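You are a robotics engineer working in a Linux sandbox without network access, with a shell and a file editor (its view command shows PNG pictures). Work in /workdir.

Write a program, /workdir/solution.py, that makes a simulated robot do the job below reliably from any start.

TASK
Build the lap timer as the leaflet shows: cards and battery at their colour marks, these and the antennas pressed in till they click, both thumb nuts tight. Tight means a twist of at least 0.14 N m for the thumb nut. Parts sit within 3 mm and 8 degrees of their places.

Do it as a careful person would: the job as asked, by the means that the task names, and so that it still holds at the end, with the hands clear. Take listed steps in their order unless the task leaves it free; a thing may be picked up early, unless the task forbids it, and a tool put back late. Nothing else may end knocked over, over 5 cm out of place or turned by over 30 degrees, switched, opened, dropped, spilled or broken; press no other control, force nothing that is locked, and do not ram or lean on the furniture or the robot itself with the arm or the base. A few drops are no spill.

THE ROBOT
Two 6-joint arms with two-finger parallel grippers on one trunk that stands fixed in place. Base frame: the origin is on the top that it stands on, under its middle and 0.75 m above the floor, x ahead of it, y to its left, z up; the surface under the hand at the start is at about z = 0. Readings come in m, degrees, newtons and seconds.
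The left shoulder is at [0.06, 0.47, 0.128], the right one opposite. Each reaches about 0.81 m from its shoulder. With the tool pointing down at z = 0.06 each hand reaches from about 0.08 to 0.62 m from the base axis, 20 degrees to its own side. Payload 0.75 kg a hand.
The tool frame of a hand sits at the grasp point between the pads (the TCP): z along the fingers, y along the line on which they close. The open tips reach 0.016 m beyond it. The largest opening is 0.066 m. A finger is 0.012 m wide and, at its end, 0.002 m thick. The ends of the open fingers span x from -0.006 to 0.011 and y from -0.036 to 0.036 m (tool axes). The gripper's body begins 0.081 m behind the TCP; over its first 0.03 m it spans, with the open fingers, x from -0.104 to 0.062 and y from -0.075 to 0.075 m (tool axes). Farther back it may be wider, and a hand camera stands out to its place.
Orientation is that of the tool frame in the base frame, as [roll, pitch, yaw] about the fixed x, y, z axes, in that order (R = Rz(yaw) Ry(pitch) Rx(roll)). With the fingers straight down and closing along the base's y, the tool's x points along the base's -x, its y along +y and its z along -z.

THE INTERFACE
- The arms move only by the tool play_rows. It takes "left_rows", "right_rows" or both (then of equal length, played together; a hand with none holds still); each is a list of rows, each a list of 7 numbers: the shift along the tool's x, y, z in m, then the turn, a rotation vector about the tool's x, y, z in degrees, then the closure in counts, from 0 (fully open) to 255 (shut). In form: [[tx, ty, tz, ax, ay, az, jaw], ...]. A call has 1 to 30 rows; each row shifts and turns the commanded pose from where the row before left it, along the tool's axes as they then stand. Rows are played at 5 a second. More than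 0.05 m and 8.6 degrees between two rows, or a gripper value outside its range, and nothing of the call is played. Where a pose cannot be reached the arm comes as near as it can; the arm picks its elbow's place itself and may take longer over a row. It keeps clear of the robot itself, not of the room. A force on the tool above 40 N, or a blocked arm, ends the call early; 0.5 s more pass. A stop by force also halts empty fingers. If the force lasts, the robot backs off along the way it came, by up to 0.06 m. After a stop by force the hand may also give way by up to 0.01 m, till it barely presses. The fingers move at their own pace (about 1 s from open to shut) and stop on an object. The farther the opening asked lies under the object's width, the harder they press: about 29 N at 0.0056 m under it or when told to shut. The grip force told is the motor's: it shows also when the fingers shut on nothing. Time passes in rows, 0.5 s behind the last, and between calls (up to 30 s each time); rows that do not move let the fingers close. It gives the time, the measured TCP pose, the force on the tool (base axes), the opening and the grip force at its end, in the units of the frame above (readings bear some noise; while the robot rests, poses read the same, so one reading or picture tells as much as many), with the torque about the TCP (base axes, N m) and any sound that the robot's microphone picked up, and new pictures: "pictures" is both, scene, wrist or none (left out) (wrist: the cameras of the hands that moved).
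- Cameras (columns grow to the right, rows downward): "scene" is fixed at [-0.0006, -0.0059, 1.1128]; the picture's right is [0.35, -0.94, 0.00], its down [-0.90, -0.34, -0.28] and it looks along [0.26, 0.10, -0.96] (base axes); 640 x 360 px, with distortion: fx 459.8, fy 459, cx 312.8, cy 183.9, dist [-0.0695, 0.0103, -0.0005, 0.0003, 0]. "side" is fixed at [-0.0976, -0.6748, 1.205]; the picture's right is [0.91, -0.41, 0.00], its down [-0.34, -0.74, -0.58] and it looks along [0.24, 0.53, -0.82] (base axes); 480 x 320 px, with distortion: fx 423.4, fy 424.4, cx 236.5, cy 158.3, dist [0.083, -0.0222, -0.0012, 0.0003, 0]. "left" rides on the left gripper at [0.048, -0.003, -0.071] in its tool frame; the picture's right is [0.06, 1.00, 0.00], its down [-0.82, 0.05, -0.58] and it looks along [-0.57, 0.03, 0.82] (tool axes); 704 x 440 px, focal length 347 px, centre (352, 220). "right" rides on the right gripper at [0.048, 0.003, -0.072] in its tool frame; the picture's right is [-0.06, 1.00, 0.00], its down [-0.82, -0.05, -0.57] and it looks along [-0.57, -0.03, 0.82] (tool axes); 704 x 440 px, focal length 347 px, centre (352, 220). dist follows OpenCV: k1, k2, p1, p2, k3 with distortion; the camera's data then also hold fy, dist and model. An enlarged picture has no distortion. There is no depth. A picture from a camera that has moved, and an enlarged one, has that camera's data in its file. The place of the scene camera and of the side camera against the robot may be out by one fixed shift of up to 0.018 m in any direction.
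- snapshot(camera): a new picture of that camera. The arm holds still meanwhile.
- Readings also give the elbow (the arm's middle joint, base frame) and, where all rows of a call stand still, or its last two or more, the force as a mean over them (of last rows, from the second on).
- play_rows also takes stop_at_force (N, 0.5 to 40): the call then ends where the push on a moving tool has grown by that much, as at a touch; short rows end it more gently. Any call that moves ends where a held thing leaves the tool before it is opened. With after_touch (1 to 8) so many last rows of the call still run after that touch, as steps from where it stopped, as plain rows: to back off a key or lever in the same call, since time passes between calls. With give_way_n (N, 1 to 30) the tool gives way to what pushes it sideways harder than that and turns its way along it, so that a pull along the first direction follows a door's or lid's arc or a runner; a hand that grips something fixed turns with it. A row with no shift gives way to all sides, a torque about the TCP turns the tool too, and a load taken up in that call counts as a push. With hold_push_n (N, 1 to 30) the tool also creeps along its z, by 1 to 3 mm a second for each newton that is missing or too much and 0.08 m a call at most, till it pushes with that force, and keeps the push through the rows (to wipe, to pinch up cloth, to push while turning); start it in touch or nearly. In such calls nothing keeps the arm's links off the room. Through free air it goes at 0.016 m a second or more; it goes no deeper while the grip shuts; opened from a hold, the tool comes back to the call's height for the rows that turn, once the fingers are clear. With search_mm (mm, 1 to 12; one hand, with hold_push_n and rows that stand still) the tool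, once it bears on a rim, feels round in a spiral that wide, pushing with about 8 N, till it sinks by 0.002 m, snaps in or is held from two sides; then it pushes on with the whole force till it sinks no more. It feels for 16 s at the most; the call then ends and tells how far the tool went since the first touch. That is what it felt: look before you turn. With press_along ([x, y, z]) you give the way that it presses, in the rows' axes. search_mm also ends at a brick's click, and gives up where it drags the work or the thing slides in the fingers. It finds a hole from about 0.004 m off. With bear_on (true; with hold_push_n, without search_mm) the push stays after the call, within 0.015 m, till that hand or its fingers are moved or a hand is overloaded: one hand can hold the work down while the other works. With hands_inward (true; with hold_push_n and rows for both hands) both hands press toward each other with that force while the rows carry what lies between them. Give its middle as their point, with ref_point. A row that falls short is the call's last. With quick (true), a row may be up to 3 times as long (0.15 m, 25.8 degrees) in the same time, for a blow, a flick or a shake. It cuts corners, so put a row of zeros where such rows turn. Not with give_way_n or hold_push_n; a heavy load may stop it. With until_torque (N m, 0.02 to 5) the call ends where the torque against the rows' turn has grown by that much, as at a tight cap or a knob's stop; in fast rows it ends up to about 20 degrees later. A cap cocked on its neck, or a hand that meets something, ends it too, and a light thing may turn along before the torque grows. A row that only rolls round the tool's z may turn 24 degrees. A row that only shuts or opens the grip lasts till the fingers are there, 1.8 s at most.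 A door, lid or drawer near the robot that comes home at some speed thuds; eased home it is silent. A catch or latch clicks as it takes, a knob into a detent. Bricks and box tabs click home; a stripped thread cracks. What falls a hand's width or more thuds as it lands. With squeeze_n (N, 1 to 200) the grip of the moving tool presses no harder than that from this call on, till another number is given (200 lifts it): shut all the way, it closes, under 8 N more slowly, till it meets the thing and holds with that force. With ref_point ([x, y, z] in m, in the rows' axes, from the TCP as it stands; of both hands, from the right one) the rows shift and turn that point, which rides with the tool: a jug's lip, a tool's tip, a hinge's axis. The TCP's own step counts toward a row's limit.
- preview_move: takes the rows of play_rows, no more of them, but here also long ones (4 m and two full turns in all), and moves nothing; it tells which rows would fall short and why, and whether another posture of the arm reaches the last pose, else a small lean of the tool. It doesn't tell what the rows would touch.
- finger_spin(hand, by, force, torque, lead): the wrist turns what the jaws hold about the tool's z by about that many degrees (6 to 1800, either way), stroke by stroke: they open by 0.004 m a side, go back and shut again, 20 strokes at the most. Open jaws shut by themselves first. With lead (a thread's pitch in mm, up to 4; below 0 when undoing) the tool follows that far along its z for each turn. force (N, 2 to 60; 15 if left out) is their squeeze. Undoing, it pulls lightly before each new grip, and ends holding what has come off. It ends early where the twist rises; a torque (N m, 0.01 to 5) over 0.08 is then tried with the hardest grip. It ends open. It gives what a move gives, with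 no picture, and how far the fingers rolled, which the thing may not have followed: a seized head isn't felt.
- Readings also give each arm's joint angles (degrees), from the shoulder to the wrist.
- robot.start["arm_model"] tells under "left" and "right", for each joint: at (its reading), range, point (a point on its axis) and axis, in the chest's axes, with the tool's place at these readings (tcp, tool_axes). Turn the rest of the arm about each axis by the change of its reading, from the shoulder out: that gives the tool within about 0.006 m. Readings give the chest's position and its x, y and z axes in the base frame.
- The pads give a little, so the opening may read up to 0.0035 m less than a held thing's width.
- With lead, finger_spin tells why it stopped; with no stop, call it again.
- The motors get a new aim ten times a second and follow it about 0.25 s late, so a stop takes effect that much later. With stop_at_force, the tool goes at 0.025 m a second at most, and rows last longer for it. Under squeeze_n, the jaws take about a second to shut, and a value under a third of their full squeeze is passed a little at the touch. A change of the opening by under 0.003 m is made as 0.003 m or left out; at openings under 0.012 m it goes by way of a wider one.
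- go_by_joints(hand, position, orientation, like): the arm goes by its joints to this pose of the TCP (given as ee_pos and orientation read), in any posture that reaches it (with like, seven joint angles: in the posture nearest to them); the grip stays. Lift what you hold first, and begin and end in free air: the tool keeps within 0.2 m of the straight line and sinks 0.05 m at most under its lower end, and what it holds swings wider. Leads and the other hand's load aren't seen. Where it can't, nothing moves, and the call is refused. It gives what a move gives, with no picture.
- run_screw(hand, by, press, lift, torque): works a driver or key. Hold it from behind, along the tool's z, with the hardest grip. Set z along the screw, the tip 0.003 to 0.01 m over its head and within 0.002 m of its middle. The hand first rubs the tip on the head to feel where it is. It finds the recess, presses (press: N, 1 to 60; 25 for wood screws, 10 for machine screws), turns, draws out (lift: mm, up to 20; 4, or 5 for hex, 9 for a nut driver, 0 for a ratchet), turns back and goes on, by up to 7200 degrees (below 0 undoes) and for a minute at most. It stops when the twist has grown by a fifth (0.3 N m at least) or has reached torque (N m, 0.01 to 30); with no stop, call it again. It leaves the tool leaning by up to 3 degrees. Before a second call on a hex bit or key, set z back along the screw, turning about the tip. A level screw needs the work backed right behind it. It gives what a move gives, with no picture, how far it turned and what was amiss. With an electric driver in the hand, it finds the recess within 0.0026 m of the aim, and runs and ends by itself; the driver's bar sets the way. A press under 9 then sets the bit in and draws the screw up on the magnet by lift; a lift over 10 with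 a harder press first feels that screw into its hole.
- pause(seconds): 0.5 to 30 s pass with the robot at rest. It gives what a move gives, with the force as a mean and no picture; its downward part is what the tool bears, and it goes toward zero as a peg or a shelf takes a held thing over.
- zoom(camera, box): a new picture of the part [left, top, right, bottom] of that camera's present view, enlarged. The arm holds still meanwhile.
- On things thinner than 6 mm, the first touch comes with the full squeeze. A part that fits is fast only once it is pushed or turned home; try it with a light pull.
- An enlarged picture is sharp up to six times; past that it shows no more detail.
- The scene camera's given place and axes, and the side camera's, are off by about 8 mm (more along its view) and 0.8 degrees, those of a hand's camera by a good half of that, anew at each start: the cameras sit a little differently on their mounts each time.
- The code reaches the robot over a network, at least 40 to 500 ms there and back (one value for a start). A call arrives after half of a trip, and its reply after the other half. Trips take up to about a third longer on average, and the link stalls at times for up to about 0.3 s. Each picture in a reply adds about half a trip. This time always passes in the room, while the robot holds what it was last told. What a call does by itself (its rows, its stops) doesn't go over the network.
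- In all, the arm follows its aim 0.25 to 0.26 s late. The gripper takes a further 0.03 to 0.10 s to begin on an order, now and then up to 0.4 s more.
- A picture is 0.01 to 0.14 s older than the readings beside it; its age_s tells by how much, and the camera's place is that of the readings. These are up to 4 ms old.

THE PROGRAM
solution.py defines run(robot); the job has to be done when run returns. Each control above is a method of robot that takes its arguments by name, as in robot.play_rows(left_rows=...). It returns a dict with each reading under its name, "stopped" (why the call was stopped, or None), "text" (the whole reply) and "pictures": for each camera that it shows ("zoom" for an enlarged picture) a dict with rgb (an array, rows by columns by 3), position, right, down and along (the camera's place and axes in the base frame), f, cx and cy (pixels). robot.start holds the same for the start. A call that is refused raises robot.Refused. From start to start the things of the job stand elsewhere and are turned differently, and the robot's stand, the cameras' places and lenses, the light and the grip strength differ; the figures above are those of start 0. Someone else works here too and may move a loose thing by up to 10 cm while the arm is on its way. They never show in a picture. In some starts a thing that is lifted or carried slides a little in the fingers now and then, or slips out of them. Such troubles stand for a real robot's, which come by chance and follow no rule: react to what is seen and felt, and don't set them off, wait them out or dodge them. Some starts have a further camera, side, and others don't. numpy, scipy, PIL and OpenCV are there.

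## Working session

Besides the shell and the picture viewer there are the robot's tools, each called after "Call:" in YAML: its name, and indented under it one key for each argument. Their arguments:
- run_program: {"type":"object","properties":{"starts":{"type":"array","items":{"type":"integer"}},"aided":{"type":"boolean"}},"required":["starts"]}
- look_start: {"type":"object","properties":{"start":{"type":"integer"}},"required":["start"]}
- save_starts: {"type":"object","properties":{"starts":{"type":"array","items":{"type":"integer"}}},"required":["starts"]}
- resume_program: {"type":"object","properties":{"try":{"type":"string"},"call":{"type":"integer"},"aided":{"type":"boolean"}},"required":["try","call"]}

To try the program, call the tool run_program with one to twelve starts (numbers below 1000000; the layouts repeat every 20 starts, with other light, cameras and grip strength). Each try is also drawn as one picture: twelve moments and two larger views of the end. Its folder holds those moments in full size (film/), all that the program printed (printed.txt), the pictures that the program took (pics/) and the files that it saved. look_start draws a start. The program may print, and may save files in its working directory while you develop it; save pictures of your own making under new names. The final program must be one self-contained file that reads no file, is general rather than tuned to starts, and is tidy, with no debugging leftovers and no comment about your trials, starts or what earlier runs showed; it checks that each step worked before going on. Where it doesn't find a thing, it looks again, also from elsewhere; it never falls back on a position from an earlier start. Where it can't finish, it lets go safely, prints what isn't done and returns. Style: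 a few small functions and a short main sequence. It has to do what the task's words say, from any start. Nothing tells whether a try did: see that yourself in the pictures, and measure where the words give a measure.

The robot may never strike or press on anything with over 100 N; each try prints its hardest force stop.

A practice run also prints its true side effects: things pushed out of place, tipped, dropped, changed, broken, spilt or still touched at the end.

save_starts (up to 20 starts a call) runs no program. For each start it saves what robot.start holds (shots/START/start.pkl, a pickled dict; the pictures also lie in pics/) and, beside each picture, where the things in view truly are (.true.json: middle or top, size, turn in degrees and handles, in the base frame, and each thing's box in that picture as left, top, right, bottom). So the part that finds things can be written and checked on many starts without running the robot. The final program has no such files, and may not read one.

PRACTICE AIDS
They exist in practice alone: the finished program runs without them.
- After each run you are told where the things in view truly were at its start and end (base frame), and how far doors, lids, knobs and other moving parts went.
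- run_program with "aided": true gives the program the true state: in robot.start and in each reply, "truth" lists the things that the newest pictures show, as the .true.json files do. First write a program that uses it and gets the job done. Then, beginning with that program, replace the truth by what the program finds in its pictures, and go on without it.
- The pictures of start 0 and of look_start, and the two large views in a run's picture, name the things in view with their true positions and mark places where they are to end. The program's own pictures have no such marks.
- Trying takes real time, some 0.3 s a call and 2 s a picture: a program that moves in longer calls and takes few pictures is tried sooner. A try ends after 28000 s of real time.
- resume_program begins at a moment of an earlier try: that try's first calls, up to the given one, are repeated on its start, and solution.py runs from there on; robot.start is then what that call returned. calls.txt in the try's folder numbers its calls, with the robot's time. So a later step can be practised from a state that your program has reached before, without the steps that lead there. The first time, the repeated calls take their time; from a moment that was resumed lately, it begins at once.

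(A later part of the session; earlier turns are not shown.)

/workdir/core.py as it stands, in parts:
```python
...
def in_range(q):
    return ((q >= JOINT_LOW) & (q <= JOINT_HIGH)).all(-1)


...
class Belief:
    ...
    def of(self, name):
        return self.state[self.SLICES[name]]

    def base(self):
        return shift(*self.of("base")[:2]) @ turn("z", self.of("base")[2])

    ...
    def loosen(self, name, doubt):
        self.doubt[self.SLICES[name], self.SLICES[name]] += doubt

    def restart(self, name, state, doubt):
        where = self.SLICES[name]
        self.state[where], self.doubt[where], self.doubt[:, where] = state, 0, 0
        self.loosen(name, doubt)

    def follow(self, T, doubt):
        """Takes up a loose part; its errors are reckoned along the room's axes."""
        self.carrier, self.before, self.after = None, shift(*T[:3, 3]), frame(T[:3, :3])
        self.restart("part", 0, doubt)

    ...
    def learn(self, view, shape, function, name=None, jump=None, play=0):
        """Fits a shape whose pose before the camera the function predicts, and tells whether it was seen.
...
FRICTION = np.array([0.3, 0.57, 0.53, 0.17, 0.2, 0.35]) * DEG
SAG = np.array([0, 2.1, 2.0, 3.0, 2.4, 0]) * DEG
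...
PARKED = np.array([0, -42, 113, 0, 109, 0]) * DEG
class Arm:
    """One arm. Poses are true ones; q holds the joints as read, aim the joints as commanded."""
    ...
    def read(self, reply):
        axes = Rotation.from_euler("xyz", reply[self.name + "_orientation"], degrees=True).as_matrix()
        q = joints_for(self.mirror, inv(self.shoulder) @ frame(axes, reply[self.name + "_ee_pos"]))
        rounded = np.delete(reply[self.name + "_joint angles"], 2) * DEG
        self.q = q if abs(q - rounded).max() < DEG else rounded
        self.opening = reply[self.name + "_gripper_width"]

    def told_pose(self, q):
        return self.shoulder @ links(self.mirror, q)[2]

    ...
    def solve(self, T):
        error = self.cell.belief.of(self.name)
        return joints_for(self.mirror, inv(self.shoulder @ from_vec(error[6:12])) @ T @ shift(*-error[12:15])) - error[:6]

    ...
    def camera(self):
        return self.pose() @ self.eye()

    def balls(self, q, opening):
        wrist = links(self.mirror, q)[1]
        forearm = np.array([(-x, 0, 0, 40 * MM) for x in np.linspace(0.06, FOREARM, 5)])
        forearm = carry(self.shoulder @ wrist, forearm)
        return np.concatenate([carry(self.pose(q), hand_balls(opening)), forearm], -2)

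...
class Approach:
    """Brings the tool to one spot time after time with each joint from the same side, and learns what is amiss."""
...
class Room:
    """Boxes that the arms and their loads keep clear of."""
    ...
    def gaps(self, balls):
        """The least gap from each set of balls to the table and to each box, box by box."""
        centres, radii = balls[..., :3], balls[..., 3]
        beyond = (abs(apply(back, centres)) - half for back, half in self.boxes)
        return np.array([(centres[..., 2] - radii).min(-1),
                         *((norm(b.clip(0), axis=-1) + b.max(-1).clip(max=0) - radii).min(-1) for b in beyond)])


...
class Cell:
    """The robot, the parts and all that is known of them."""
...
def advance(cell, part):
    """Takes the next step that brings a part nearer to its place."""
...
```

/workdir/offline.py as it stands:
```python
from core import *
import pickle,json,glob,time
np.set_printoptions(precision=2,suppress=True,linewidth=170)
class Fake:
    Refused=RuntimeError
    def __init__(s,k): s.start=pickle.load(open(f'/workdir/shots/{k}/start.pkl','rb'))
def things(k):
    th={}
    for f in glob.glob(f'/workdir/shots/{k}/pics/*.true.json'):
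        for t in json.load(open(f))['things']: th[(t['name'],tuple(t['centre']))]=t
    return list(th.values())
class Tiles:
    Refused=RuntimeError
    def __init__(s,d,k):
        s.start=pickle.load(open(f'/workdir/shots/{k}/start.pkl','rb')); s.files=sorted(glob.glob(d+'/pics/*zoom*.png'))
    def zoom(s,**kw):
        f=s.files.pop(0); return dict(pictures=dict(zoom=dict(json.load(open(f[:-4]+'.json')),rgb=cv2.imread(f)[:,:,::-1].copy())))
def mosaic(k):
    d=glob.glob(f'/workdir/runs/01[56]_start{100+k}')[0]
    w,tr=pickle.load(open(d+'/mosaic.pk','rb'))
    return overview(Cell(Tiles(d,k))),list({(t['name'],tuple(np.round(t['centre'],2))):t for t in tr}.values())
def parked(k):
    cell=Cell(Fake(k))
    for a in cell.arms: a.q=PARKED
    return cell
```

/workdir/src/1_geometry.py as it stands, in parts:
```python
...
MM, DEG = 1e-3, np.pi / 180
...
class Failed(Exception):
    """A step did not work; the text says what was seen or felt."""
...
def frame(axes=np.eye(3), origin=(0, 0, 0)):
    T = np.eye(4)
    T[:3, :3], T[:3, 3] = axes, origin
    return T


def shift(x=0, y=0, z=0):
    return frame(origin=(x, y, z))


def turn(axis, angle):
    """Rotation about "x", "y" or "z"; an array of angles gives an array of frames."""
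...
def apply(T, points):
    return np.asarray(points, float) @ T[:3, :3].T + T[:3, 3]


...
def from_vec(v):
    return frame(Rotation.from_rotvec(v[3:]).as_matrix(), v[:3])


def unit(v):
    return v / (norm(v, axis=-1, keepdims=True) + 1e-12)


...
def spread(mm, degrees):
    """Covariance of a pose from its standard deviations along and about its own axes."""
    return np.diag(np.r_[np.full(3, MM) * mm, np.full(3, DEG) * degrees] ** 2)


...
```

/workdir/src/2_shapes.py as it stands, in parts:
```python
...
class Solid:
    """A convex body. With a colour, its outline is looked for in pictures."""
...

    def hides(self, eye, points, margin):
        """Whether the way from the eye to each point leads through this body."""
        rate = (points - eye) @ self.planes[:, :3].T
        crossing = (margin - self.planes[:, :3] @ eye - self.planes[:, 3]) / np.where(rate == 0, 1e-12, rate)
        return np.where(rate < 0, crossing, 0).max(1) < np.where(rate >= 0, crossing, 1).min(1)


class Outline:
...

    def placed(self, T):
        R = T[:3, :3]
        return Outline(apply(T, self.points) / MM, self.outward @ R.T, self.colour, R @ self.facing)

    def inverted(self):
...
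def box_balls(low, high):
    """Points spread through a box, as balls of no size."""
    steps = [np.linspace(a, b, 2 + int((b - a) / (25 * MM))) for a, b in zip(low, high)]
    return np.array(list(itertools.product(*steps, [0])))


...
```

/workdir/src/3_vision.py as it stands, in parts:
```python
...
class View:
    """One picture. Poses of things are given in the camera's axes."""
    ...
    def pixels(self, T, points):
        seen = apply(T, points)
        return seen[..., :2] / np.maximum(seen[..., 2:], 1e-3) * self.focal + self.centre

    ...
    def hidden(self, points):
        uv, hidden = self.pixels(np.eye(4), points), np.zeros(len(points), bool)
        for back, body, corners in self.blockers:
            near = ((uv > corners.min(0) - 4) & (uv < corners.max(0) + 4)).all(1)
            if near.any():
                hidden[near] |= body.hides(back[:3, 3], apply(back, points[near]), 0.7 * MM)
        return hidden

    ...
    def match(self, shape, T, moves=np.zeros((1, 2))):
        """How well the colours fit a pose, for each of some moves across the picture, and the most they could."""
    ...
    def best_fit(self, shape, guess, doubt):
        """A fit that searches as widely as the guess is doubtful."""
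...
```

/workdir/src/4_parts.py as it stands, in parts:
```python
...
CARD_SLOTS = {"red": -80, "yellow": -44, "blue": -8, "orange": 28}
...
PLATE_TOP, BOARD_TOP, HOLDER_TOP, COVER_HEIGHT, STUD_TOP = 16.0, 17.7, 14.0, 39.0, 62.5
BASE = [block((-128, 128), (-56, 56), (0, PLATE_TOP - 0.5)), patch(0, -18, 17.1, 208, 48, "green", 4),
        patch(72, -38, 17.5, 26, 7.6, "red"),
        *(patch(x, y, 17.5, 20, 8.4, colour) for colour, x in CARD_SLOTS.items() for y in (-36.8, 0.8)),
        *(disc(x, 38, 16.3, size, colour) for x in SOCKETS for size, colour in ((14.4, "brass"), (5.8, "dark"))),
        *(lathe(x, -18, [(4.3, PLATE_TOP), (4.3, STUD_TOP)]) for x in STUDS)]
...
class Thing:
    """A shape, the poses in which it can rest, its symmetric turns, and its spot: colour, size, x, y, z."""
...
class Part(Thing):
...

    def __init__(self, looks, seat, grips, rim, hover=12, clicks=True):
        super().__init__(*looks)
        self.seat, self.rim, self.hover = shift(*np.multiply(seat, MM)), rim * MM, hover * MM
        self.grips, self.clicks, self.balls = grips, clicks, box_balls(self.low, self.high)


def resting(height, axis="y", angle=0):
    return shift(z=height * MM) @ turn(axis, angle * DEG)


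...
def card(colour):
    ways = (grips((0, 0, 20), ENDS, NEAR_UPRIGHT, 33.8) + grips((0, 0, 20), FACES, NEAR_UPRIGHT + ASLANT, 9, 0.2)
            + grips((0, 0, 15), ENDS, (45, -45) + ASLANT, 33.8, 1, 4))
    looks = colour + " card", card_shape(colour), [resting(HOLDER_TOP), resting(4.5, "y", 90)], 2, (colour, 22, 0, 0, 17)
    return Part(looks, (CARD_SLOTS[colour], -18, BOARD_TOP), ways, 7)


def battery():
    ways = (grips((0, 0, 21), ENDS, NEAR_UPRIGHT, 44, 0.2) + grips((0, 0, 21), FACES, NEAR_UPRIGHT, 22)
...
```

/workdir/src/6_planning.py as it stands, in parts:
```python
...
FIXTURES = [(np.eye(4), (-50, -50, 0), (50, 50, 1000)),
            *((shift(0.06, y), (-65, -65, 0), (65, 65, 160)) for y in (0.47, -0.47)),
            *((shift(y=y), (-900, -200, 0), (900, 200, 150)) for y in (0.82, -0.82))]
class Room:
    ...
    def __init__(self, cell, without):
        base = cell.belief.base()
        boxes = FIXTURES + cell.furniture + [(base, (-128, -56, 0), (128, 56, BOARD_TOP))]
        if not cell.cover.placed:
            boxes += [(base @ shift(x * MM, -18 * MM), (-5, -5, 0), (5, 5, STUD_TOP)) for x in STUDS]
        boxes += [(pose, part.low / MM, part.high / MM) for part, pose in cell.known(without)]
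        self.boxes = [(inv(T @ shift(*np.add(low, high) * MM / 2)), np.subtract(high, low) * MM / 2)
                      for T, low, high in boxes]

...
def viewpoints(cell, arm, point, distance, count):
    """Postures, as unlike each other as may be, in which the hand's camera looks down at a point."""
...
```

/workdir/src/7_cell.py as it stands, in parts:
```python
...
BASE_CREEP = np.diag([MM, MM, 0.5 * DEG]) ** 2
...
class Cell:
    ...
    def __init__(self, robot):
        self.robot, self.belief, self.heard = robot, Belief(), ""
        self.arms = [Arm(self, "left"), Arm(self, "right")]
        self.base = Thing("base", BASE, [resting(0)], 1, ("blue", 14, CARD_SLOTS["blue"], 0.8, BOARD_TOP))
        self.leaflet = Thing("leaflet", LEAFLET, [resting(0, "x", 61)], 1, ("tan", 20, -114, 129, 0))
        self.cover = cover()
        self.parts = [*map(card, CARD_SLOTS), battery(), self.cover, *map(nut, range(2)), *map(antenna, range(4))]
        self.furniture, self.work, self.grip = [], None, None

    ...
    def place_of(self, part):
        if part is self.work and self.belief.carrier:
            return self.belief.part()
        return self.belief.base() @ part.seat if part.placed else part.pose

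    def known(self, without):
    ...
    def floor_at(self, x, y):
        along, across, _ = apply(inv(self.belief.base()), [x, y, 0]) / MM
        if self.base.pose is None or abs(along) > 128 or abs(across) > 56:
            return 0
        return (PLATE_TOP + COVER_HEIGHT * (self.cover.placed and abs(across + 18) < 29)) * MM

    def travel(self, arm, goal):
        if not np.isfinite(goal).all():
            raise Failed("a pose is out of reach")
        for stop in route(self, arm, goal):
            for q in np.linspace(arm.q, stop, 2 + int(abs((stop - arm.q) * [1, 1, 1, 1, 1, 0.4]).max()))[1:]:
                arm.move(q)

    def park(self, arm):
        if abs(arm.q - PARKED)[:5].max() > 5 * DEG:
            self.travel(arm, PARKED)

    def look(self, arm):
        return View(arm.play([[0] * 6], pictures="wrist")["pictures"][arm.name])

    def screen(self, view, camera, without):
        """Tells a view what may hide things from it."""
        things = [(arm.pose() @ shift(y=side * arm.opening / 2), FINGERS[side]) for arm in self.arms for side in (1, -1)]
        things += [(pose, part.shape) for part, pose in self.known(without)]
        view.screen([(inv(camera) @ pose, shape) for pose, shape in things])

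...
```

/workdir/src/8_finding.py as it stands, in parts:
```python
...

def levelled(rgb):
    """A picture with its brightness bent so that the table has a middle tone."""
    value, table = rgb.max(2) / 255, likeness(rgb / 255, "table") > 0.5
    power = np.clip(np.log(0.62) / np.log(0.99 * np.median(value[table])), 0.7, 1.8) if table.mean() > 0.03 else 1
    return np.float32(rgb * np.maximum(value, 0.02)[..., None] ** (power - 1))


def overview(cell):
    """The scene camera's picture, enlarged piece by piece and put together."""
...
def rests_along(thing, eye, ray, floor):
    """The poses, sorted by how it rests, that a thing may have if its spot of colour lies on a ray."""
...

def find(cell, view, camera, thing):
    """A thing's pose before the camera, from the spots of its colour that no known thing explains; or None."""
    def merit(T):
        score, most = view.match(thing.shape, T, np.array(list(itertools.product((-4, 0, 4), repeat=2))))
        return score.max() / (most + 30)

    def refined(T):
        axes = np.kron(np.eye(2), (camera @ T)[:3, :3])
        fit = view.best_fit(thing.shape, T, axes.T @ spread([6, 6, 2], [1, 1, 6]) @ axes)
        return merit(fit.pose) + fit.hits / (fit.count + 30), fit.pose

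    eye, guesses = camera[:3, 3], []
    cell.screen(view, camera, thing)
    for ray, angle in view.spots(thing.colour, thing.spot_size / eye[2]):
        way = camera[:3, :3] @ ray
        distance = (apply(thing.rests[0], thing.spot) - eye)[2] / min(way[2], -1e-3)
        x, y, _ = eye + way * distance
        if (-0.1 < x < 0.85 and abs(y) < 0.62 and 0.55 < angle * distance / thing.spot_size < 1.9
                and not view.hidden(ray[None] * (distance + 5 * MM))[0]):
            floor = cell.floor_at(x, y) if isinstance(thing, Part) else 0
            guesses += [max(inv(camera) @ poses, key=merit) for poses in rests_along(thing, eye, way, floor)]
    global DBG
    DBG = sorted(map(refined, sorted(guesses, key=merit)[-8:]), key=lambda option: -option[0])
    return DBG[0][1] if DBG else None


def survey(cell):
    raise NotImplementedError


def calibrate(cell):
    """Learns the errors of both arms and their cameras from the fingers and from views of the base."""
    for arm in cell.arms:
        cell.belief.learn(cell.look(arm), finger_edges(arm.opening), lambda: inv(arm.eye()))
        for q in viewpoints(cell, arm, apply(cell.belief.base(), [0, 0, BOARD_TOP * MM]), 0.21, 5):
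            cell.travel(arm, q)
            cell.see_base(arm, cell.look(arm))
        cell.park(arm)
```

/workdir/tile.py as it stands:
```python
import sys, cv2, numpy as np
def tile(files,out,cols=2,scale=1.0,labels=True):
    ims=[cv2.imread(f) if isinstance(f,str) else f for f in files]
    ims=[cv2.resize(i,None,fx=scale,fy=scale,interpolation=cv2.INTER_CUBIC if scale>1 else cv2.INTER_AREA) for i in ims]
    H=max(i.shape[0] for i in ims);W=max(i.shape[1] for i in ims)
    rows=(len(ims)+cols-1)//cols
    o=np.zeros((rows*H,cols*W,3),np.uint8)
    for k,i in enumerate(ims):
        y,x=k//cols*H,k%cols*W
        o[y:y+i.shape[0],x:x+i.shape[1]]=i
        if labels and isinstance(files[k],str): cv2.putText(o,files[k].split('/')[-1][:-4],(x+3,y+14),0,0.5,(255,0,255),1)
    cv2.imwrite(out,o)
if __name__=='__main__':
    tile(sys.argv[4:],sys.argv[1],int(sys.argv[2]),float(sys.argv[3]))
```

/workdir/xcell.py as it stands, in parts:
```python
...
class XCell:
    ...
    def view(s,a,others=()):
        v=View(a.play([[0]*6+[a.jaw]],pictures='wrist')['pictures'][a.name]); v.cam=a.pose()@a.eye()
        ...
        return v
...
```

```bash
cd /workdir && python3 - <<'E'
def sub(p,a,b):
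    s=open(p).read(); assert a in s,(p,a); open(p,'w').write(s.replace(a,b))
sub('src/2_shapes.py','''    def hides(self, eye''','''    def placed(self, T):
        return Solid(apply(T, self.corners) / MM, self.colour)

    def hides(self, eye''')
sub('src/1_geometry.py','''def unit(v):''','''def heading_of(T):
    return np.arctan2(T[1, 0], T[0, 0])


def unit(v):''')
p='src/8_finding.py'; s=open(p).read()
a=s.index('def find('); b=s.index('def calibrate(')
s=s[:a]+'''def find(cell, view, camera, thing):
    """Where a thing rests, judged from the spots of its colour that no known thing explains; or None."""
    def merit(pose):
        score, most = view.match(thing.shape, inv(camera) @ pose, NUDGES)
        return score.max() / (most + 30)

    def refined(guess):
        axes = np.kron(np.eye(2), guess[:3, :3])
        fit = view.best_fit(thing.shape, inv(camera) @ guess, axes.T @ spread([6, 6, 2], [1, 1, 6]) @ axes)
        pose = camera @ fit.pose
        level = shift(*pose[:2, 3], guess[2, 3]) @ turn("z", heading_of(pose @ inv(guess))) @ frame(guess[:3, :3])
        return merit(pose) + fit.hits / (fit.count + 30) + 0.05 * (guess[2, 2] > 0.99), level

    eye, guesses, loose = camera[:3, 3], [], isinstance(thing, Part)
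    marks = apply(inv(camera) @ cell.belief.base(), [piece.points.mean(0) for piece in BASE[2:-2]])
    cell.screen(view, camera, thing)
    for ray, angle in view.spots(thing.colour, thing.spot_size / eye[2]):
        way = camera[:3, :3] @ ray
        distance = (apply(thing.rests[0], thing.spot) - eye)[2] / min(way[2], -1e-3)
        x, y, _ = eye + way * distance
        explained = (view.hidden(ray[None] * (distance + 5 * MM))[0]
                     or loose and norm(marks - ray * marks[:, 2:], axis=1).min() < 5 * MM)
        if -0.1 < x < 0.85 and abs(y) < 0.62 and 0.55 < angle * distance / thing.spot_size < 1.9 and not explained:
            guesses += [max(poses, key=merit) for poses in rests_along(thing, eye, way, loose * cell.floor_at(x, y))]
    quality, pose = max(map(refined, sorted(guesses, key=merit)[-8:]), key=lambda option: option[0], default=(0, None))
    return pose if quality > 0.54 else None


def find_base(cell, view, camera):
    """Finds the base together with the parts that are already on it."""
    placed = [part for part in cell.parts if part.placed]
    spots = [("blue", 14, CARD_SLOTS["blue"], 0.8, BOARD_TOP)]
    spots += [(part.colour, part.spot_size / MM, *apply(part.seat, part.spot) / MM) for part in placed[:6]]
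    shape = BASE + [piece.placed(part.seat) for part in placed for piece in part.shape]
    pose = find(cell, view, camera(), Thing("base", shape, [resting(0)], 1, spots[-1]))
    if pose is not None:
        if norm(apply(pose - cell.belief.base(), BASE[0].corners), axis=1).max() > 8 * MM:
            cell.belief.restart("base", [*pose[:2, 3], heading_of(pose)], 900 * BASE_CREEP)
        cell.belief.loosen("base", 4 * BASE_CREEP)
        cell.belief.learn(view, shape, lambda: inv(camera()) @ cell.belief.base())
    cell.base_found = pose is not None


def search(cell, view, camera):
    """Looks in one view for each thing whose place is not known; camera gives the view's pose."""
    if cell.leaflet.pose is None:
        cell.leaflet.pose = find(cell, view, camera(), cell.leaflet)
    if not cell.base_found:
        find_base(cell, view, camera)
    for part in cell.missing() if cell.base_found else ():
        part.pose = find(cell, view, camera(), part)


def survey(cell):
    """Finds everything afresh: with the scene camera, and what that leaves open with the hands' cameras."""
    for arm in cell.arms:
        cell.park(arm)
    view, cell.base_found = overview(cell), False
    for thing in (cell.leaflet, *cell.parts):
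        thing.pose = None
    search(cell, view, lambda: view.told_pose @ from_vec(cell.belief.of("scene")))
    for (x, y), arm in itertools.product(LOOKOUTS, cell.arms):
        if cell.missing() or not cell.base_found:
            for q in viewpoints(cell, arm, (x, -arm.mirror * y, 0), 0.33, 1):
                cell.travel(arm, q)
                search(cell, cell.look(arm), arm.camera)
                cell.park(arm)
    if not cell.base_found:
        raise Failed("the base is not to be seen")
    cell.note_holders()


'''+s[b:]
s=s.replace('''def levelled(rgb):''','''NUDGES = np.array(list(itertools.product((-4, 0, 4), repeat=2)))
LOOKOUTS = (0.2, 0.12), (0.36, 0.33), (0.17, 0.3), (0.36, 0.1)


def levelled(rgb):''')
open(p,'w').write(s)
p='src/7_cell.py'
sub(p,'''        self.base = Thing("base", BASE, [resting(0)], 1, ("blue", 14, CARD_SLOTS["blue"], 0.8, BOARD_TOP))
''','')
sub(p,'''self.furniture, self.work, self.grip = [], None, None''','''self.base_found, self.holders, self.work, self.grip = False, {}, None, None''')
sub(p,'''        return self.belief.base() @ part.seat if part.placed else part.pose
''','''        return self.belief.base() @ part.seat if part.placed and self.base_found else part.pose

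    def missing(self):
        return [part for part in self.parts if not part.placed and self.place_of(part) is None]

    def note_holders(self):
        """Boxes that take in the holders, from the parts that stand in them."""
        for part in self.parts:
            if part.pose is not None and np.allclose(part.pose[2, 2:], [1, HOLDER_TOP * MM]):
                x, y = part.holder
                self.holders[part] = part.pose, (-x, -y, -HOLDER_TOP), (x, y, 0)
''')
sub(p,'self.base.pose is None or','not self.base_found or')
sub('src/6_planning.py','FIXTURES + cell.furniture + [(base, (-128, -56, 0), (128, 56, BOARD_TOP))]','[*FIXTURES, *cell.holders.values(), (base, (-128, -56, 0), (128, 56, BOARD_TOP))]')
p='src/4_parts.py'
sub(p,'''rim, hover=12, clicks=True):''','''rim, hover=12, clicks=True, holder=(25, 25)):''')
sub(p,'''self.grips, self.clicks, self.balls = grips, clicks, box_balls(self.low, self.high)''','''self.grips, self.clicks, self.holder, self.balls = grips, clicks, holder, box_balls(self.low, self.high)''')
sub(p,'''-18, BOARD_TOP), ways, 7)


def battery''','''-18, BOARD_TOP), ways, 7, holder=(62, 25))


def battery''')
E
python3 build.py
cat > t5.py <<'E'
"""cache surveyed cells"""
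from offline import *
import sys,core
for k in map(int,sys.argv[1:]):
    v,tr=mosaic(k); cell=parked(k); t0=time.time()
    core.overview=lambda c:v
    b=[t for t in tr if t['name']=='timer base'][0]
    survey(cell)
    d=[b['centre'][0]-cell.belief.of('base')[0],b['centre'][1]-cell.belief.of('base')[1]]
    cell.belief.restart('base',[*b['centre'][:2],b['yaw']*DEG],BASE_CREEP*0)
    cell.belief.learn(v,BASE,lambda:inv(v.told_pose@from_vec(cell.belief.of('scene')))@cell.belief.base())
    survey(cell); out=[]
    for th in cell.parts:
        c=apply(th.pose,(th.low+th.high)/2); nm=th.name.split()[-1] if 'card' in th.name else th.name.rstrip(' 1234')
        out.append(min([norm(c-t['centre']) for t in tr if nm in t['name'] and 'holder' not in t['name']]+[9])/MM)
    print(k,f'{time.time()-t0:.0f}s',np.array(d)/MM,np.round(out),flush=True)
    cell.robot=None; pickle.dump(cell,open(f'v/cell{k}.pk','wb'))
E
export OMP_NUM_THREADS=1; python3 t5.py 0 1 2 3 4 5 6 7 8 9 > v/o1.txt 2>&1 & python3 t5.py 10 11 12 13 14 15 16 17 18 19 > v/o2.txt 2>&1; wait; cat v/o1.txt v/o2.txt
```

```text
0 31s [-8.75 14.37] [2. 1. 1. 2. 1. 1. 1. 1. 2. 1. 1. 1.]
1 35s [-10.49   4.88] [1. 1. 1. 1. 2. 1. 1. 1. 1. 2. 1. 2.]
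2 34s [-17.32  16.63] [2. 1. 2. 3. 2. 3. 3. 4. 4. 3. 3. 2.]
3 29s [-3.47 14.32] [1. 1. 1. 2. 1. 1. 2. 1. 2. 2. 2. 2.]
4 39s [8.54 5.28] [2. 3. 2. 3. 2. 2. 1. 2. 2. 2. 2. 1.]
5 35s [-10.65   6.27] [3. 3. 3. 3. 3. 4. 0. 1. 1. 1. 1. 0.]
6 35s [-9.1 -3.7] [2. 3. 3. 2. 2. 1. 1. 2. 2. 1. 1. 1.]
7 31s [27.53 -1.75] [1. 2. 1. 2. 2. 2. 3. 2. 2. 2. 3. 2.]
8 31s [-7.55  3.11] [1. 1. 1. 1. 0. 1. 3. 2. 3. 3. 2. 3.]
9 34s [  7.96 -18.13] [1. 1. 1. 1. 2. 1. 1. 2. 1. 2. 2. 1.]
10 35s [11.05 -0.01] [1. 2. 2. 2. 2. 2. 1. 1. 1. 2. 1. 1.]
11 41s [-10.15   6.66] [1. 1. 1. 1. 1. 1. 1. 2. 1. 2. 1. 1.]
12 38s [ 2.55 -5.73] [3. 4. 3. 4. 2. 4. 2. 1. 2. 2. 2. 2.]
13 33s [8.63 7.36] [2. 2. 2. 2. 1. 1. 1. 2. 1. 2. 1. 1.]
14 33s [-5.86 -2.66] [3. 2. 2. 1. 2. 2. 2. 2. 1. 1. 1. 1.]
15 34s [7.86 5.92] [3. 4. 3. 3. 2. 3. 2. 2. 3. 2. 2. 3.]
16 34s [ 6.5  -1.96] [2. 2. 2. 2. 1. 2. 1. 1. 1. 1. 1. 0.]
17 31s [-8.32  3.34] [2. 3. 2. 2. 1. 3. 3. 2. 4. 3. 3. 3.]
18 35s [20.37  4.77] [3. 3. 3. 2. 3. 2. 4. 2. 3. 3. 5. 4.]
19 36s [12.06 14.48] [2. 3. 2. 2. 2. 3. 2. 3. 3. 2. 1. 1.]
```

```bash
cd /workdir && cat > t6.py <<'E'
"""kinematic dry run"""
from offline import *
import sys,core
core.FRICTION[:]=0; core.SAG[:]=0
def go(s,aim):
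    if not np.isfinite(aim).all(): raise Failed('out of reach')
    if not in_range(aim): LOG.append('LIMIT%s'%(aim/DEG).round())
    s.aim=s.q=aim; N[0]+=1
Arm.go=go
def press(s,T,point,force):
    if force>15: s.arm.cell.heard+='snap'
Approach.press=press
def grip(s,o): s.opening=o if o else W[0]
Arm.grip=grip
Cell.look=lambda s,a:None; Cell.see_base=Cell.see_work=lambda *a:None
ci=core.close_in
def close_in_(cell,arm,grip,way):
    W[0]=grip.width; T=cell.belief.part()@grip.tool
    LOG.append(f"{arm.name[0].upper()}w{grip.width/MM:.0f}t{np.arccos(-T[2,2])/DEG:.0f}{'c' if T[2,0]<-.1 else ''}"); ci(cell,arm,grip,way)
core.close_in=close_in_
rl=core.release
def release_(cell,arm):
    T=arm.pose(); g=Room(cell,cell.work).gaps(arm.balls(arm.q,cell.grip.opening)).min()
    LOG.append(f">t{np.arccos(-T[2,2])/DEG:.0f}g{g/MM:.0f}"); return rl(cell,arm)
core.release=release_
W=[0]
for k in map(int,sys.argv[1:]):
    cell=pickle.load(open(f'v/cell{k}.pk','rb')); t0=time.time(); LOG=[]; N=[0]
    cell.parts0=cell.parts
    try:
        for arm in cell.arms:
            V=viewpoints(cell, arm, apply(cell.belief.base(), [0, 0, BOARD_TOP * MM]), 0.21, 5); LOG.append(str(len(V)))
            for q in V: cell.travel(arm,q)
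            cell.park(arm)
    except Failed as e: LOG.append('CAL FAIL '+str(e))
    for part in cell.parts:
        LOG.append(' '+part.name[:2]+':'); cell.work=part
        try:
            for i in range(8):
                if part.placed: break
                advance(cell,part)
            else: LOG.append('LOOP')
        except Failed as e:
            LOG.append('FAIL('+str(e)+')'); part.placed=True; cell.belief.follow(np.eye(4),spread(1,1))
            for a in cell.arms: a.q=PARKED
    print(k,f'{time.time()-t0:.0f}s',N[0],''.join(LOG),flush=True)
E
export OMP_NUM_THREADS=1; python3 t6.py 0 1 2 3 4 5 6 7 8 9 > v/o1.txt 2>&1 & python3 t6.py 10 11 12 13 14 15 16 17 18 19 > v/o2.txt 2>&1; wait; cat v/o1.txt v/o2.txt
```

```text
0 23s 322 55 re:Lw34t0>t0g18 ye:Lw34t0>t0g18 bl:Lw34t0>t0g18 or:Lw34t0>t0g18 ba:Lw44t0Rw22t39c>t0g2 co:Lw58t0>t0g16 th:Rw20t30>t30g-1 th:Rw20t0>t0g0 an:Rw18t30>t30g17 an:Rw18t15>t15g22 an:Rw18t0>t0g20 an:Rw18t0>t0g18
1 16s 326 55 re:Lw34t0>t0g18 ye:Lw34t0>t0g18 bl:Lw34t15>t15g17 or:Lw34t15>t15g17 ba:Lw44t0Rw22t39c>t0g2 co:Lw58t15>t15g16 th:Rw20t0>t0g0 th:Rw20t0>t0g0 an:Rw18t0>t0g21 an:Rw18t0>t0g18 an:Rw18t0>t0g18 an:Rw18t0>t0g19
2 18s 319 55 re:Lw34t0>t0g18 ye:Lw34t0>t0g18 bl:Lw34t0>t0g18 or:Lw34t0>t0g18 ba:Lw44t0Rw22t55c>t0g2 co:Lw58t0>t0g16 th:Rw20t0>t0g0 th:Rw20t0>t0g0 an:Rw18t0>t0g19 an:Rw18t0>t0g18 an:Rw18t0>t0g20 an:Rw18t0>t0g18
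3 17s 315 55 re:Lw34t0>t0g14 ye:Lw34t0>t0g18 bl:Lw34t0>t0g18 or:Lw34t0>t0g18 ba:Lw44t0Rw22t55c>t0g2 co:Lw58t0>t0g16 th:Rw20t0>t0g0 th:Rw20t0>t0g0 an:Rw18t15>t15g18 an:Rw18t15>t15g22 an:Rw18t15>t15g22 an:Rw18t15>t15g16
4 23s 352 55 re:Rw34t30>t30g17 ye:Lw9t30>t30g8 bl:Rw34t30>t30g13 or:Lw9t15>t15g9 ba:Lw44t0Rw22t55c>t0g2 co:Lw58t30c>t30g8Rw58t0>t0g16 th:Rw20t0>t0g0 th:Rw20t0>t0g0 an:Rw18t0>t0g18 an:Rw18t0>t0g19 an:Rw18t0>t0g19 an:Rw18t0>t0g19
/workdir/t6.py:24: RuntimeWarning: invalid value encountered in arccos
  LOG.append(f">t{np.arccos(-T[2,2])/DEG:.0f}g{g/MM:.0f}"); return rl(cell,arm)
5 16s 283 55 re:Lw34t0>t0g18 ye:Lw34t0>tnang18 bl:Lw34t0>t0g18 or:Lw34t0>t0g18 ba:FAIL(no hand can take the battery to its place) co:Lw58t0>t0g16 th:Rw20t0>t0g0 th:Rw20t0>t0g0 an:Rw18t0>t0g19 an:Rw18t0>t0g19 an:Rw18t0>t0g19 an:Rw18t0>tnang18
6 18s 327 55 re:Lw34t15>t15g17 ye:Lw34t0>t0g18 bl:Lw34t0>t0g18 or:Lw34t0>t0g18 ba:Lw44t0Rw22t55c>t0g2 co:Lw58t0>t0g16 th:Rw20t0>t0g0 th:Rw20t0>t0g0 an:Rw18t0>t0g28 an:Rw18t0>t0g19 an:Rw18t0>t0g19 an:Rw18t0>t0g19
7 17s 313 55 re:Lw34t0>t0g18 ye:Lw34t0>t0g18 bl:Lw34t0>t0g18 or:Lw34t0>t0g18 ba:Lw44t0Rw22t55c>t0g2 co:Lw58t0>t0g16 th:Rw20t15>t15g-1 th:Rw20t0>t0g0 an:Rw18t0>t0g21 an:Rw18t0>t0g18 an:Rw18t0>t0g20 an:Rw18t0>t0g20
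8 16s 301 55 re:Lw34t0>t0g18 ye:Lw34t15>t15g17 bl:Lw34t0>tnang18 or:Lw34t0>t0g18 ba:Lw44t30>t60g10 co:Lw58t0>t0g16 th:Rw20t0>t0g0 th:Rw20t15>t15g-1 an:Rw18t0>t0g14 an:Rw18t0>t0g19 an:Rw18t0>t0g19 an:Rw18t15>t15g18
9 17s 331 55 re:Lw34t0>t0g18 ye:Lw34t15>t15g17 bl:Lw34t15>t15g17 or:Lw34t30c>t30g17 ba:Lw44t0Rw22t39c>t0g2 co:Lw58t15>t15g16 th:Rw20t0>t0g0 th:Rw20t15>t15g-1 an:Rw18t0>t0g21 an:Rw18t0>t0g18 an:Rw18t0>t0g18 an:Rw18t0>t0g19
/workdir/t6.py:24: RuntimeWarning: invalid value encountered in arccos
  LOG.append(f">t{np.arccos(-T[2,2])/DEG:.0f}g{g/MM:.0f}"); return rl(cell,arm)
10 16s 318 55 re:Lw34t0>t0g18 ye:Lw34t0>t0g18 bl:Lw34t0>t0g18 or:Lw34t0>tnang18 ba:Lw44t0Rw22t55c>t0g2 co:Lw58t0>t0g16 th:Rw20t0>t0g0 th:Rw20t0>t0g0 an:Rw18t0>t0g18 an:Rw18t0>t0g18 an:Rw18t0>t0g19 an:Rw18t0>t0g19
11 17s 316 55 re:Lw34t0>t0g18 ye:Lw34t15>t15g17 bl:Lw34t15>t15g17 or:Lw9t15>t15g9 ba:Lw44t0Rw22t39c>t0g2 co:Lw58t15>t15g16 th:Rw20t0>t0g0 th:Rw20t0>t0g0 an:Rw18t0>tnang28 an:Rw18t0>t0g19 an:Rw18t0>t0g19 an:Rw18t15>t15g18
12 21s 314 55 re:Rw34t30c>t30g17 ye:Lw9t15>t15g9 bl:Lw9t15c>t15g10 or:Lw9t15c>t15g10 ba:Rw44t45c>t45g18 co:Lw58t0>t0g13Rw58t0FAIL(there is no clear way for the arm) th:Rw20t0>t0g0 th:Rw20t15>t15g-1 an:Rw18t0>t0g28 an:Rw18t0>t0g19 an:Rw18t0>t0g19 an:Rw18t0>t0g19
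13 18s 279 55 re:Lw34t0>t0g18 ye:Lw34t0>t0g18 bl:Lw34t0>t0g18 or:Lw34t0>t0g18 ba:FAIL(no hand can take the battery to its place) co:Lw58t0>t0g16 th:Rw20t0>t0g0 th:Rw20t30>t30g-1 an:Rw18t0>t0g28 an:Rw18t0>t0g19 an:Rw18t0>t0g18 an:Rw18t15>t15g12
14 15s 329 55 re:Rw34t30c>t30g17 ye:Lw34t30c>t30g17 bl:Lw34t15c>t15g17 or:Lw34t15c>t15g17 ba:Lw44t0Rw22t39c>t0g2 co:Lw58t15c>t15g16 th:Rw20t0>tnang0 th:Rw20t0>t0g0 an:Rw18t0>t0g19 an:Rw18t0>tnang19 an:Rw18t0>t0g18 an:Rw18t15>t15g15
15 17s 312 55 re:Lw34t0>t0g18 ye:Lw34t0>t0g18 bl:Lw34t15>t15g17 or:Lw9t15>t15g9 ba:Lw44t0Rw22t39c>t0g2 co:Lw58t15>t15g16 th:Rw20t0>t0g0 th:Rw20t0>tnang0 an:Rw18t0>t0g21 an:Rw18t0>t0g19 an:Rw18t0>t0g19 an:Rw18t0>t0g19
16 17s 321 55 re:Lw34t15>t15g17 ye:Lw34t0>t0g18 bl:Lw34t0>t0g18 or:Lw34t0>t0g18 ba:Lw44t45Rw22t46>t0g2 co:Lw58t0>t0g16 th:Rw20t0>t0g0 th:Rw20t0>t0g0 an:Rw18t0>t0g22 an:Rw18t0>t0g20 an:Rw18t0>t0g18 an:Rw18t0>t0g20
17 19s 309 55 re:Lw34t0>t0g18 ye:Lw34t0>t0g18 bl:Lw34t0>t0g18 or:Lw34t0>t0g18 ba:Lw44t0>t0g19 co:Lw58t0>t0g16 th:Rw20t0>t0g0 th:Rw20t0>t0g0 an:Rw18t15>t15g22 an:Rw18t15>t15g22 an:Rw18t15>t15g16 an:Rw18t15>t15g16
18 16s 283 55 re:Lw34t0>t0g18 ye:Lw34t0>t0g18 bl:Lw34t0>t0g18 or:Lw34t15>t15g17 ba:FAIL(no hand can take the battery to its place) co:Lw58t15>t15g16 th:Rw20t0>t0g0 th:Rw20t0>t0g0 an:Rw18t0>t0g18 an:Rw18t0>t0g20 an:Rw18t0>t0g20 an:Rw18t0>t0g18
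19 23s 339 55 re:Rw34t30c>t30g17 ye:Lw9t15c>t15g10 bl:Lw9t15c>t15g10 or:Lw9t15c>t15g10 ba:Lw44t0Rw22t55c>t0g2 co:Lw58t45c>t45g12Rw58t0>t0g16 th:Rw20t0>t0g0 th:Rw20t15>t15g-1 an:Rw18t0>t0g18 an:Rw18t0>t0g20 an:Rw18t0>t0g18 an:Rw18t0>t0g18
```

```bash
cd /workdir && cat > t7.py <<'E'
from offline import *
ims=[]
for k in (5,13,18,12):
    cell=pickle.load(open(f'v/cell{k}.pk','rb')); v,tr=mosaic(k); cam=v.told_pose@from_vec(cell.belief.of('scene'))
    im=(v.image[:,:,::-1]*255).astype(np.uint8).copy(); b=cell.parts[4]
    for p in cell.parts[:4]: p.placed=True
    room=Room(cell,b)
    for back,half in room.boxes:
        c=np.array(list(itertools.product((-1,1),repeat=3)))*half; c=apply(inv(back),c); c[:,2]=c[:,2].clip(0,.15)
        uv=v.pixels(inv(cam),c); cv2.polylines(im,[cv2.convexHull(uv.astype(np.int32))],True,(255,0,255),1)
    c=v.pixels(inv(cam),b.pose[:3,3]); ims.append(cv2.getRectSubPix(im,(600,500),tuple(map(float,c))))
    if k!=12:
      for arm in cell.arms:
        for g in b.grips:
            T=b.pose@g.tool; q=arm.solve(T)
            if in_range(q) and abs(T[2,1])<.4:
                G=room.gaps(arm.balls(q,g.opening)); 
                if G.min()>-.012: print(k,arm.name,g.width,'tilt%.0f'%(np.arccos(-T[2,2])/DEG),'gap %.0f'%(G.min()/MM),G.argmin())
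from tile import tile; tile(ims,'v/a.jpg',2)
E
python3 t7.py
```

```text
13 left 0.044 tilt45 gap 3 0
13 left 0.044 tilt45 gap 1 8
13 left 0.044 tilt30 gap 3 0
13 left 0.044 tilt0 gap 4 0
13 left 0.044 tilt30 gap 3 0
13 left 0.044 tilt0 gap 4 0
18 right 0.044 tilt45 gap -3 1
18 right 0.044 tilt45 gap -3 1
```

View /workdir/v/a.jpg

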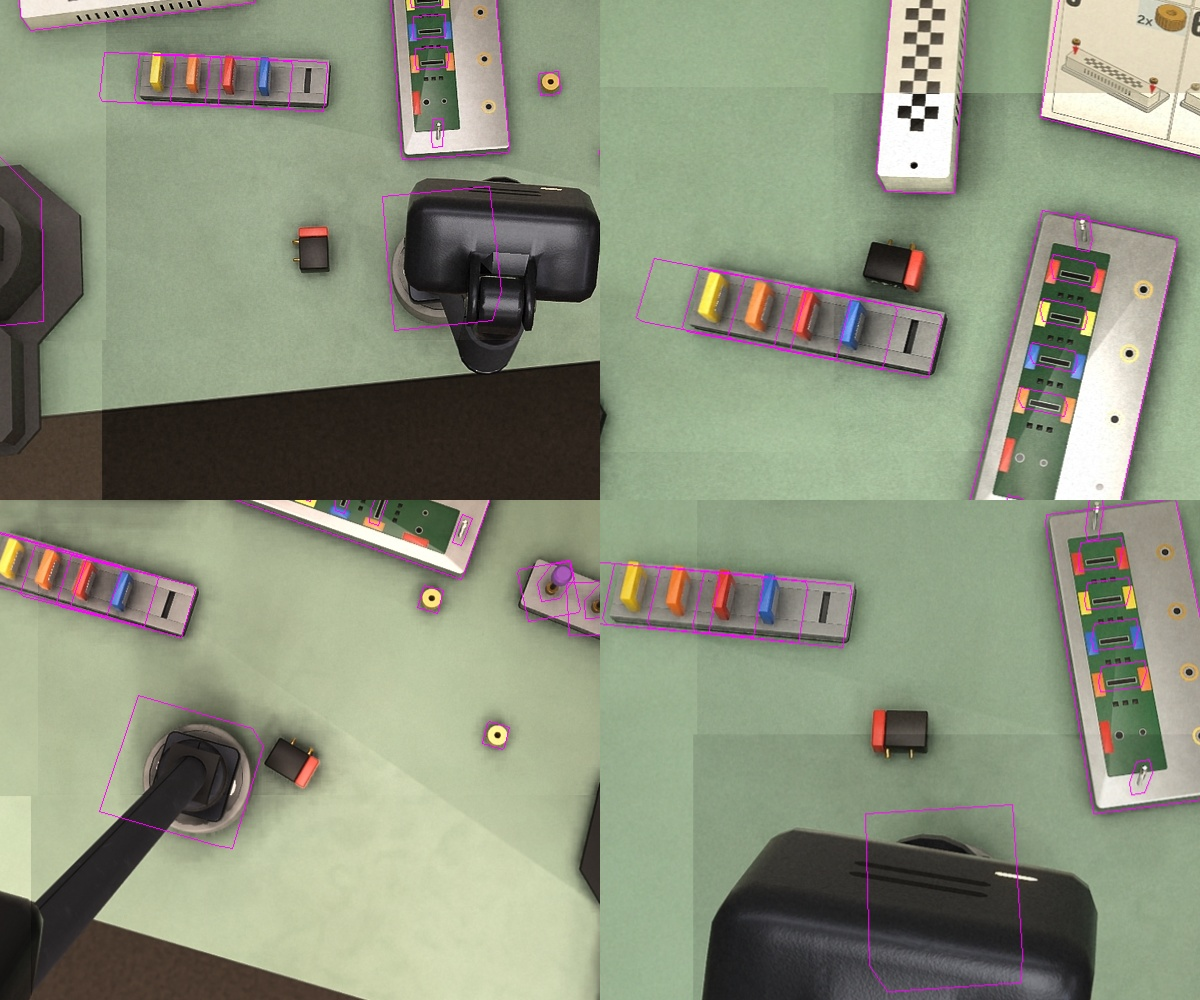

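```bash
cd /workdir && python3 - <<'E'
from offline import *
s=Fake(0).start
for j in s['arm_model']['left']['joints'] if isinstance(s['arm_model']['left'],dict) and 'joints' in s['arm_model']['left'] else [s['arm_model']['left']]: print(j)
ims=[]
for k in (3,18,4,7):
    cell=pickle.load(open(f'v/cell{k}.pk','rb')); v,tr=mosaic(k); cam=v.told_pose@from_vec(cell.belief.of('scene'))
    im=(v.image[:,:,::-1]**.6*255).astype(np.uint8).copy()
    ring=turn('z',np.arange(24)*np.pi/12)[:,:3,0]
    for r,z in ((45,0),(45,20),(18,100),(18,200),(18,300),(18,400)):
        uv=v.pixels(inv(cam),(ring*r+[0,0,z])*MM); cv2.polylines(im,[uv.astype(np.int32)],True,(255,0,255),1)
    uv=v.pixels(inv(cam),np.array([[-28,-28,40],[28,-28,40],[28,28,40],[-28,28,40]])*MM); cv2.polylines(im,[uv.astype(np.int32)],True,(0,255,255),1)
    c=v.pixels(inv(cam),[0,0,.15]); ims.append(cv2.getRectSubPix(im,(500,400),tuple(map(float,c))))
from tile import tile; tile(ims,'v/a.jpg',2,1.3)
E
```

```text
{'at': [50.94, 13.46, 0.01, 64.12, 0.04, 103.69, 50.68], 'range': [[-175.0, 175.0], [-104.0, 70.0], [0.0, 0.0], [2.0, 178.0], [-175.0, 175.0], [-105.0, 126.0], [-175.0, 175.0]], 'point': [[0.06, 0.47, -0.048], [0.06, 0.47, 0.0], [0.06, 0.47, 0.0], [0.1405, 0.3708, 0.2779], [0.2636, 0.2192, 0.321], [0.3251, 0.1433, 0.3425], [0.3236, 0.1451, 0.2378]], 'axis': [[0.0, 0.0, -1.0], [0.7765, 0.6301, 0.0], [0.0, 0.0, 0.0], [0.7765, 0.6301, 0.0], [-0.6154, 0.7583, -0.2151], [0.7766, 0.63, -0.0007], [0.0144, -0.0167, 0.9998]], 'slides': [False, False, False, False, False, False, False], 'tcp': [0.3223, 0.1467, 0.1428], 'tool_axes': [[-0.9999, 0.0038, 0.0137], [0.004, 0.9999, 0.0166], [-0.0136, 0.0167, -0.9998]]}
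```

View /workdir/v/a.jpg

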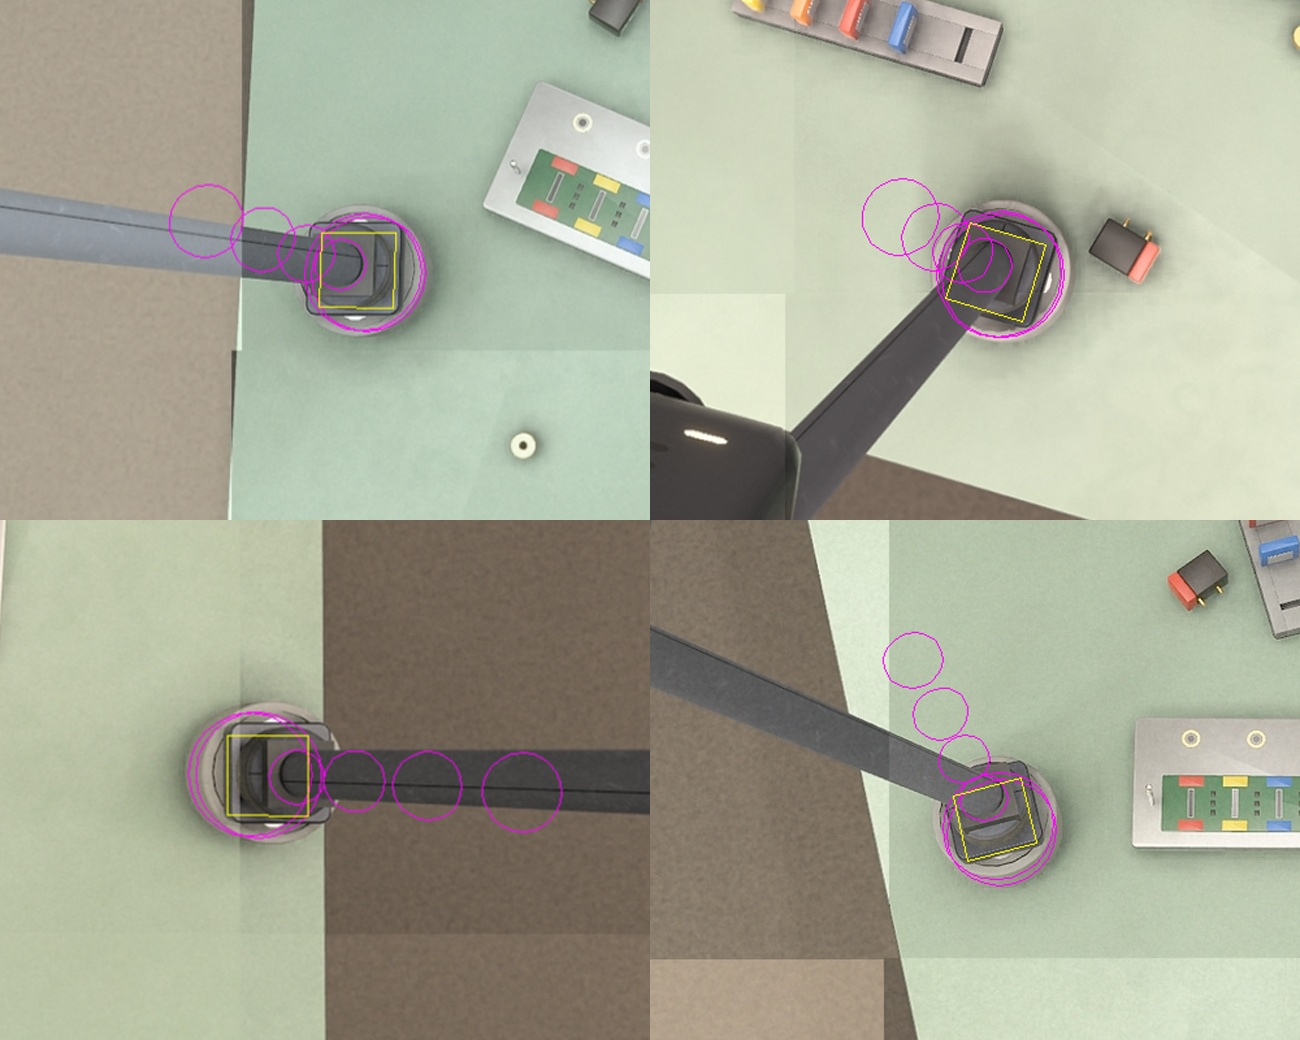

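```bash
cd /workdir && python3 - <<'E'
from offline import *
ims=[]
for k in range(20):
    s=Fake(k).start
    if 'side' not in s['pictures']: continue
    v=View(s['pictures']['side']); cam=v.told_pose; S=5
    c=v.pixels(inv(cam),[0,0,.1])
    if not(40<c[0]<440 and 40<c[1]<280): continue
    im=cv2.resize((v.image[:,:,::-1]**.6*255).astype(np.uint8),None,fx=S,fy=S,interpolation=cv2.INTER_CUBIC)
    for r,z in ((50,0),(35,50),(35,100),(22,150),(22,250)):
        uv=v.pixels(inv(cam),np.array([[-r,-r,z],[r,-r,z],[r,r,z],[-r,r,z]])*MM)*S+2; cv2.polylines(im,[uv.astype(np.int32)],True,(255,0,255),1)
    ims.append(cv2.getRectSubPix(im,(400,500),tuple(map(float,c*S)))); print(k,cam[:3,3])
from tile import tile; tile(ims[:6],'v/a.jpg',3)
E
```

```text
0 [-0.1  -0.67  1.21]
1 [ 0.47 -0.76  0.58]
2 [-0.34 -0.9   0.85]
3 [0.39 0.7  0.76]
4 [-0.19 -0.68  1.13]
5 [-0.36 -0.54  0.69]
6 [ 0.13 -0.81  0.37]
7 [-0.85 -1.17  0.76]
8 [-0.16 -0.73  1.22]
9 [-0.08  0.61  0.84]
10 [-0.2  -0.71  1.21]
11 [0.57 1.   0.81]
12 [ 0.07 -0.59  0.94]
13 [-0.46 -0.73  1.  ]
14 [-0.34  0.69  0.64]
15 [ 0.15 -0.66  0.74]
16 [-0.31 -0.54  0.76]
17 [-0.18 -0.52  1.19]
18 [-0.1   0.69  0.84]
19 [-0.13 -0.68  1.19]
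```

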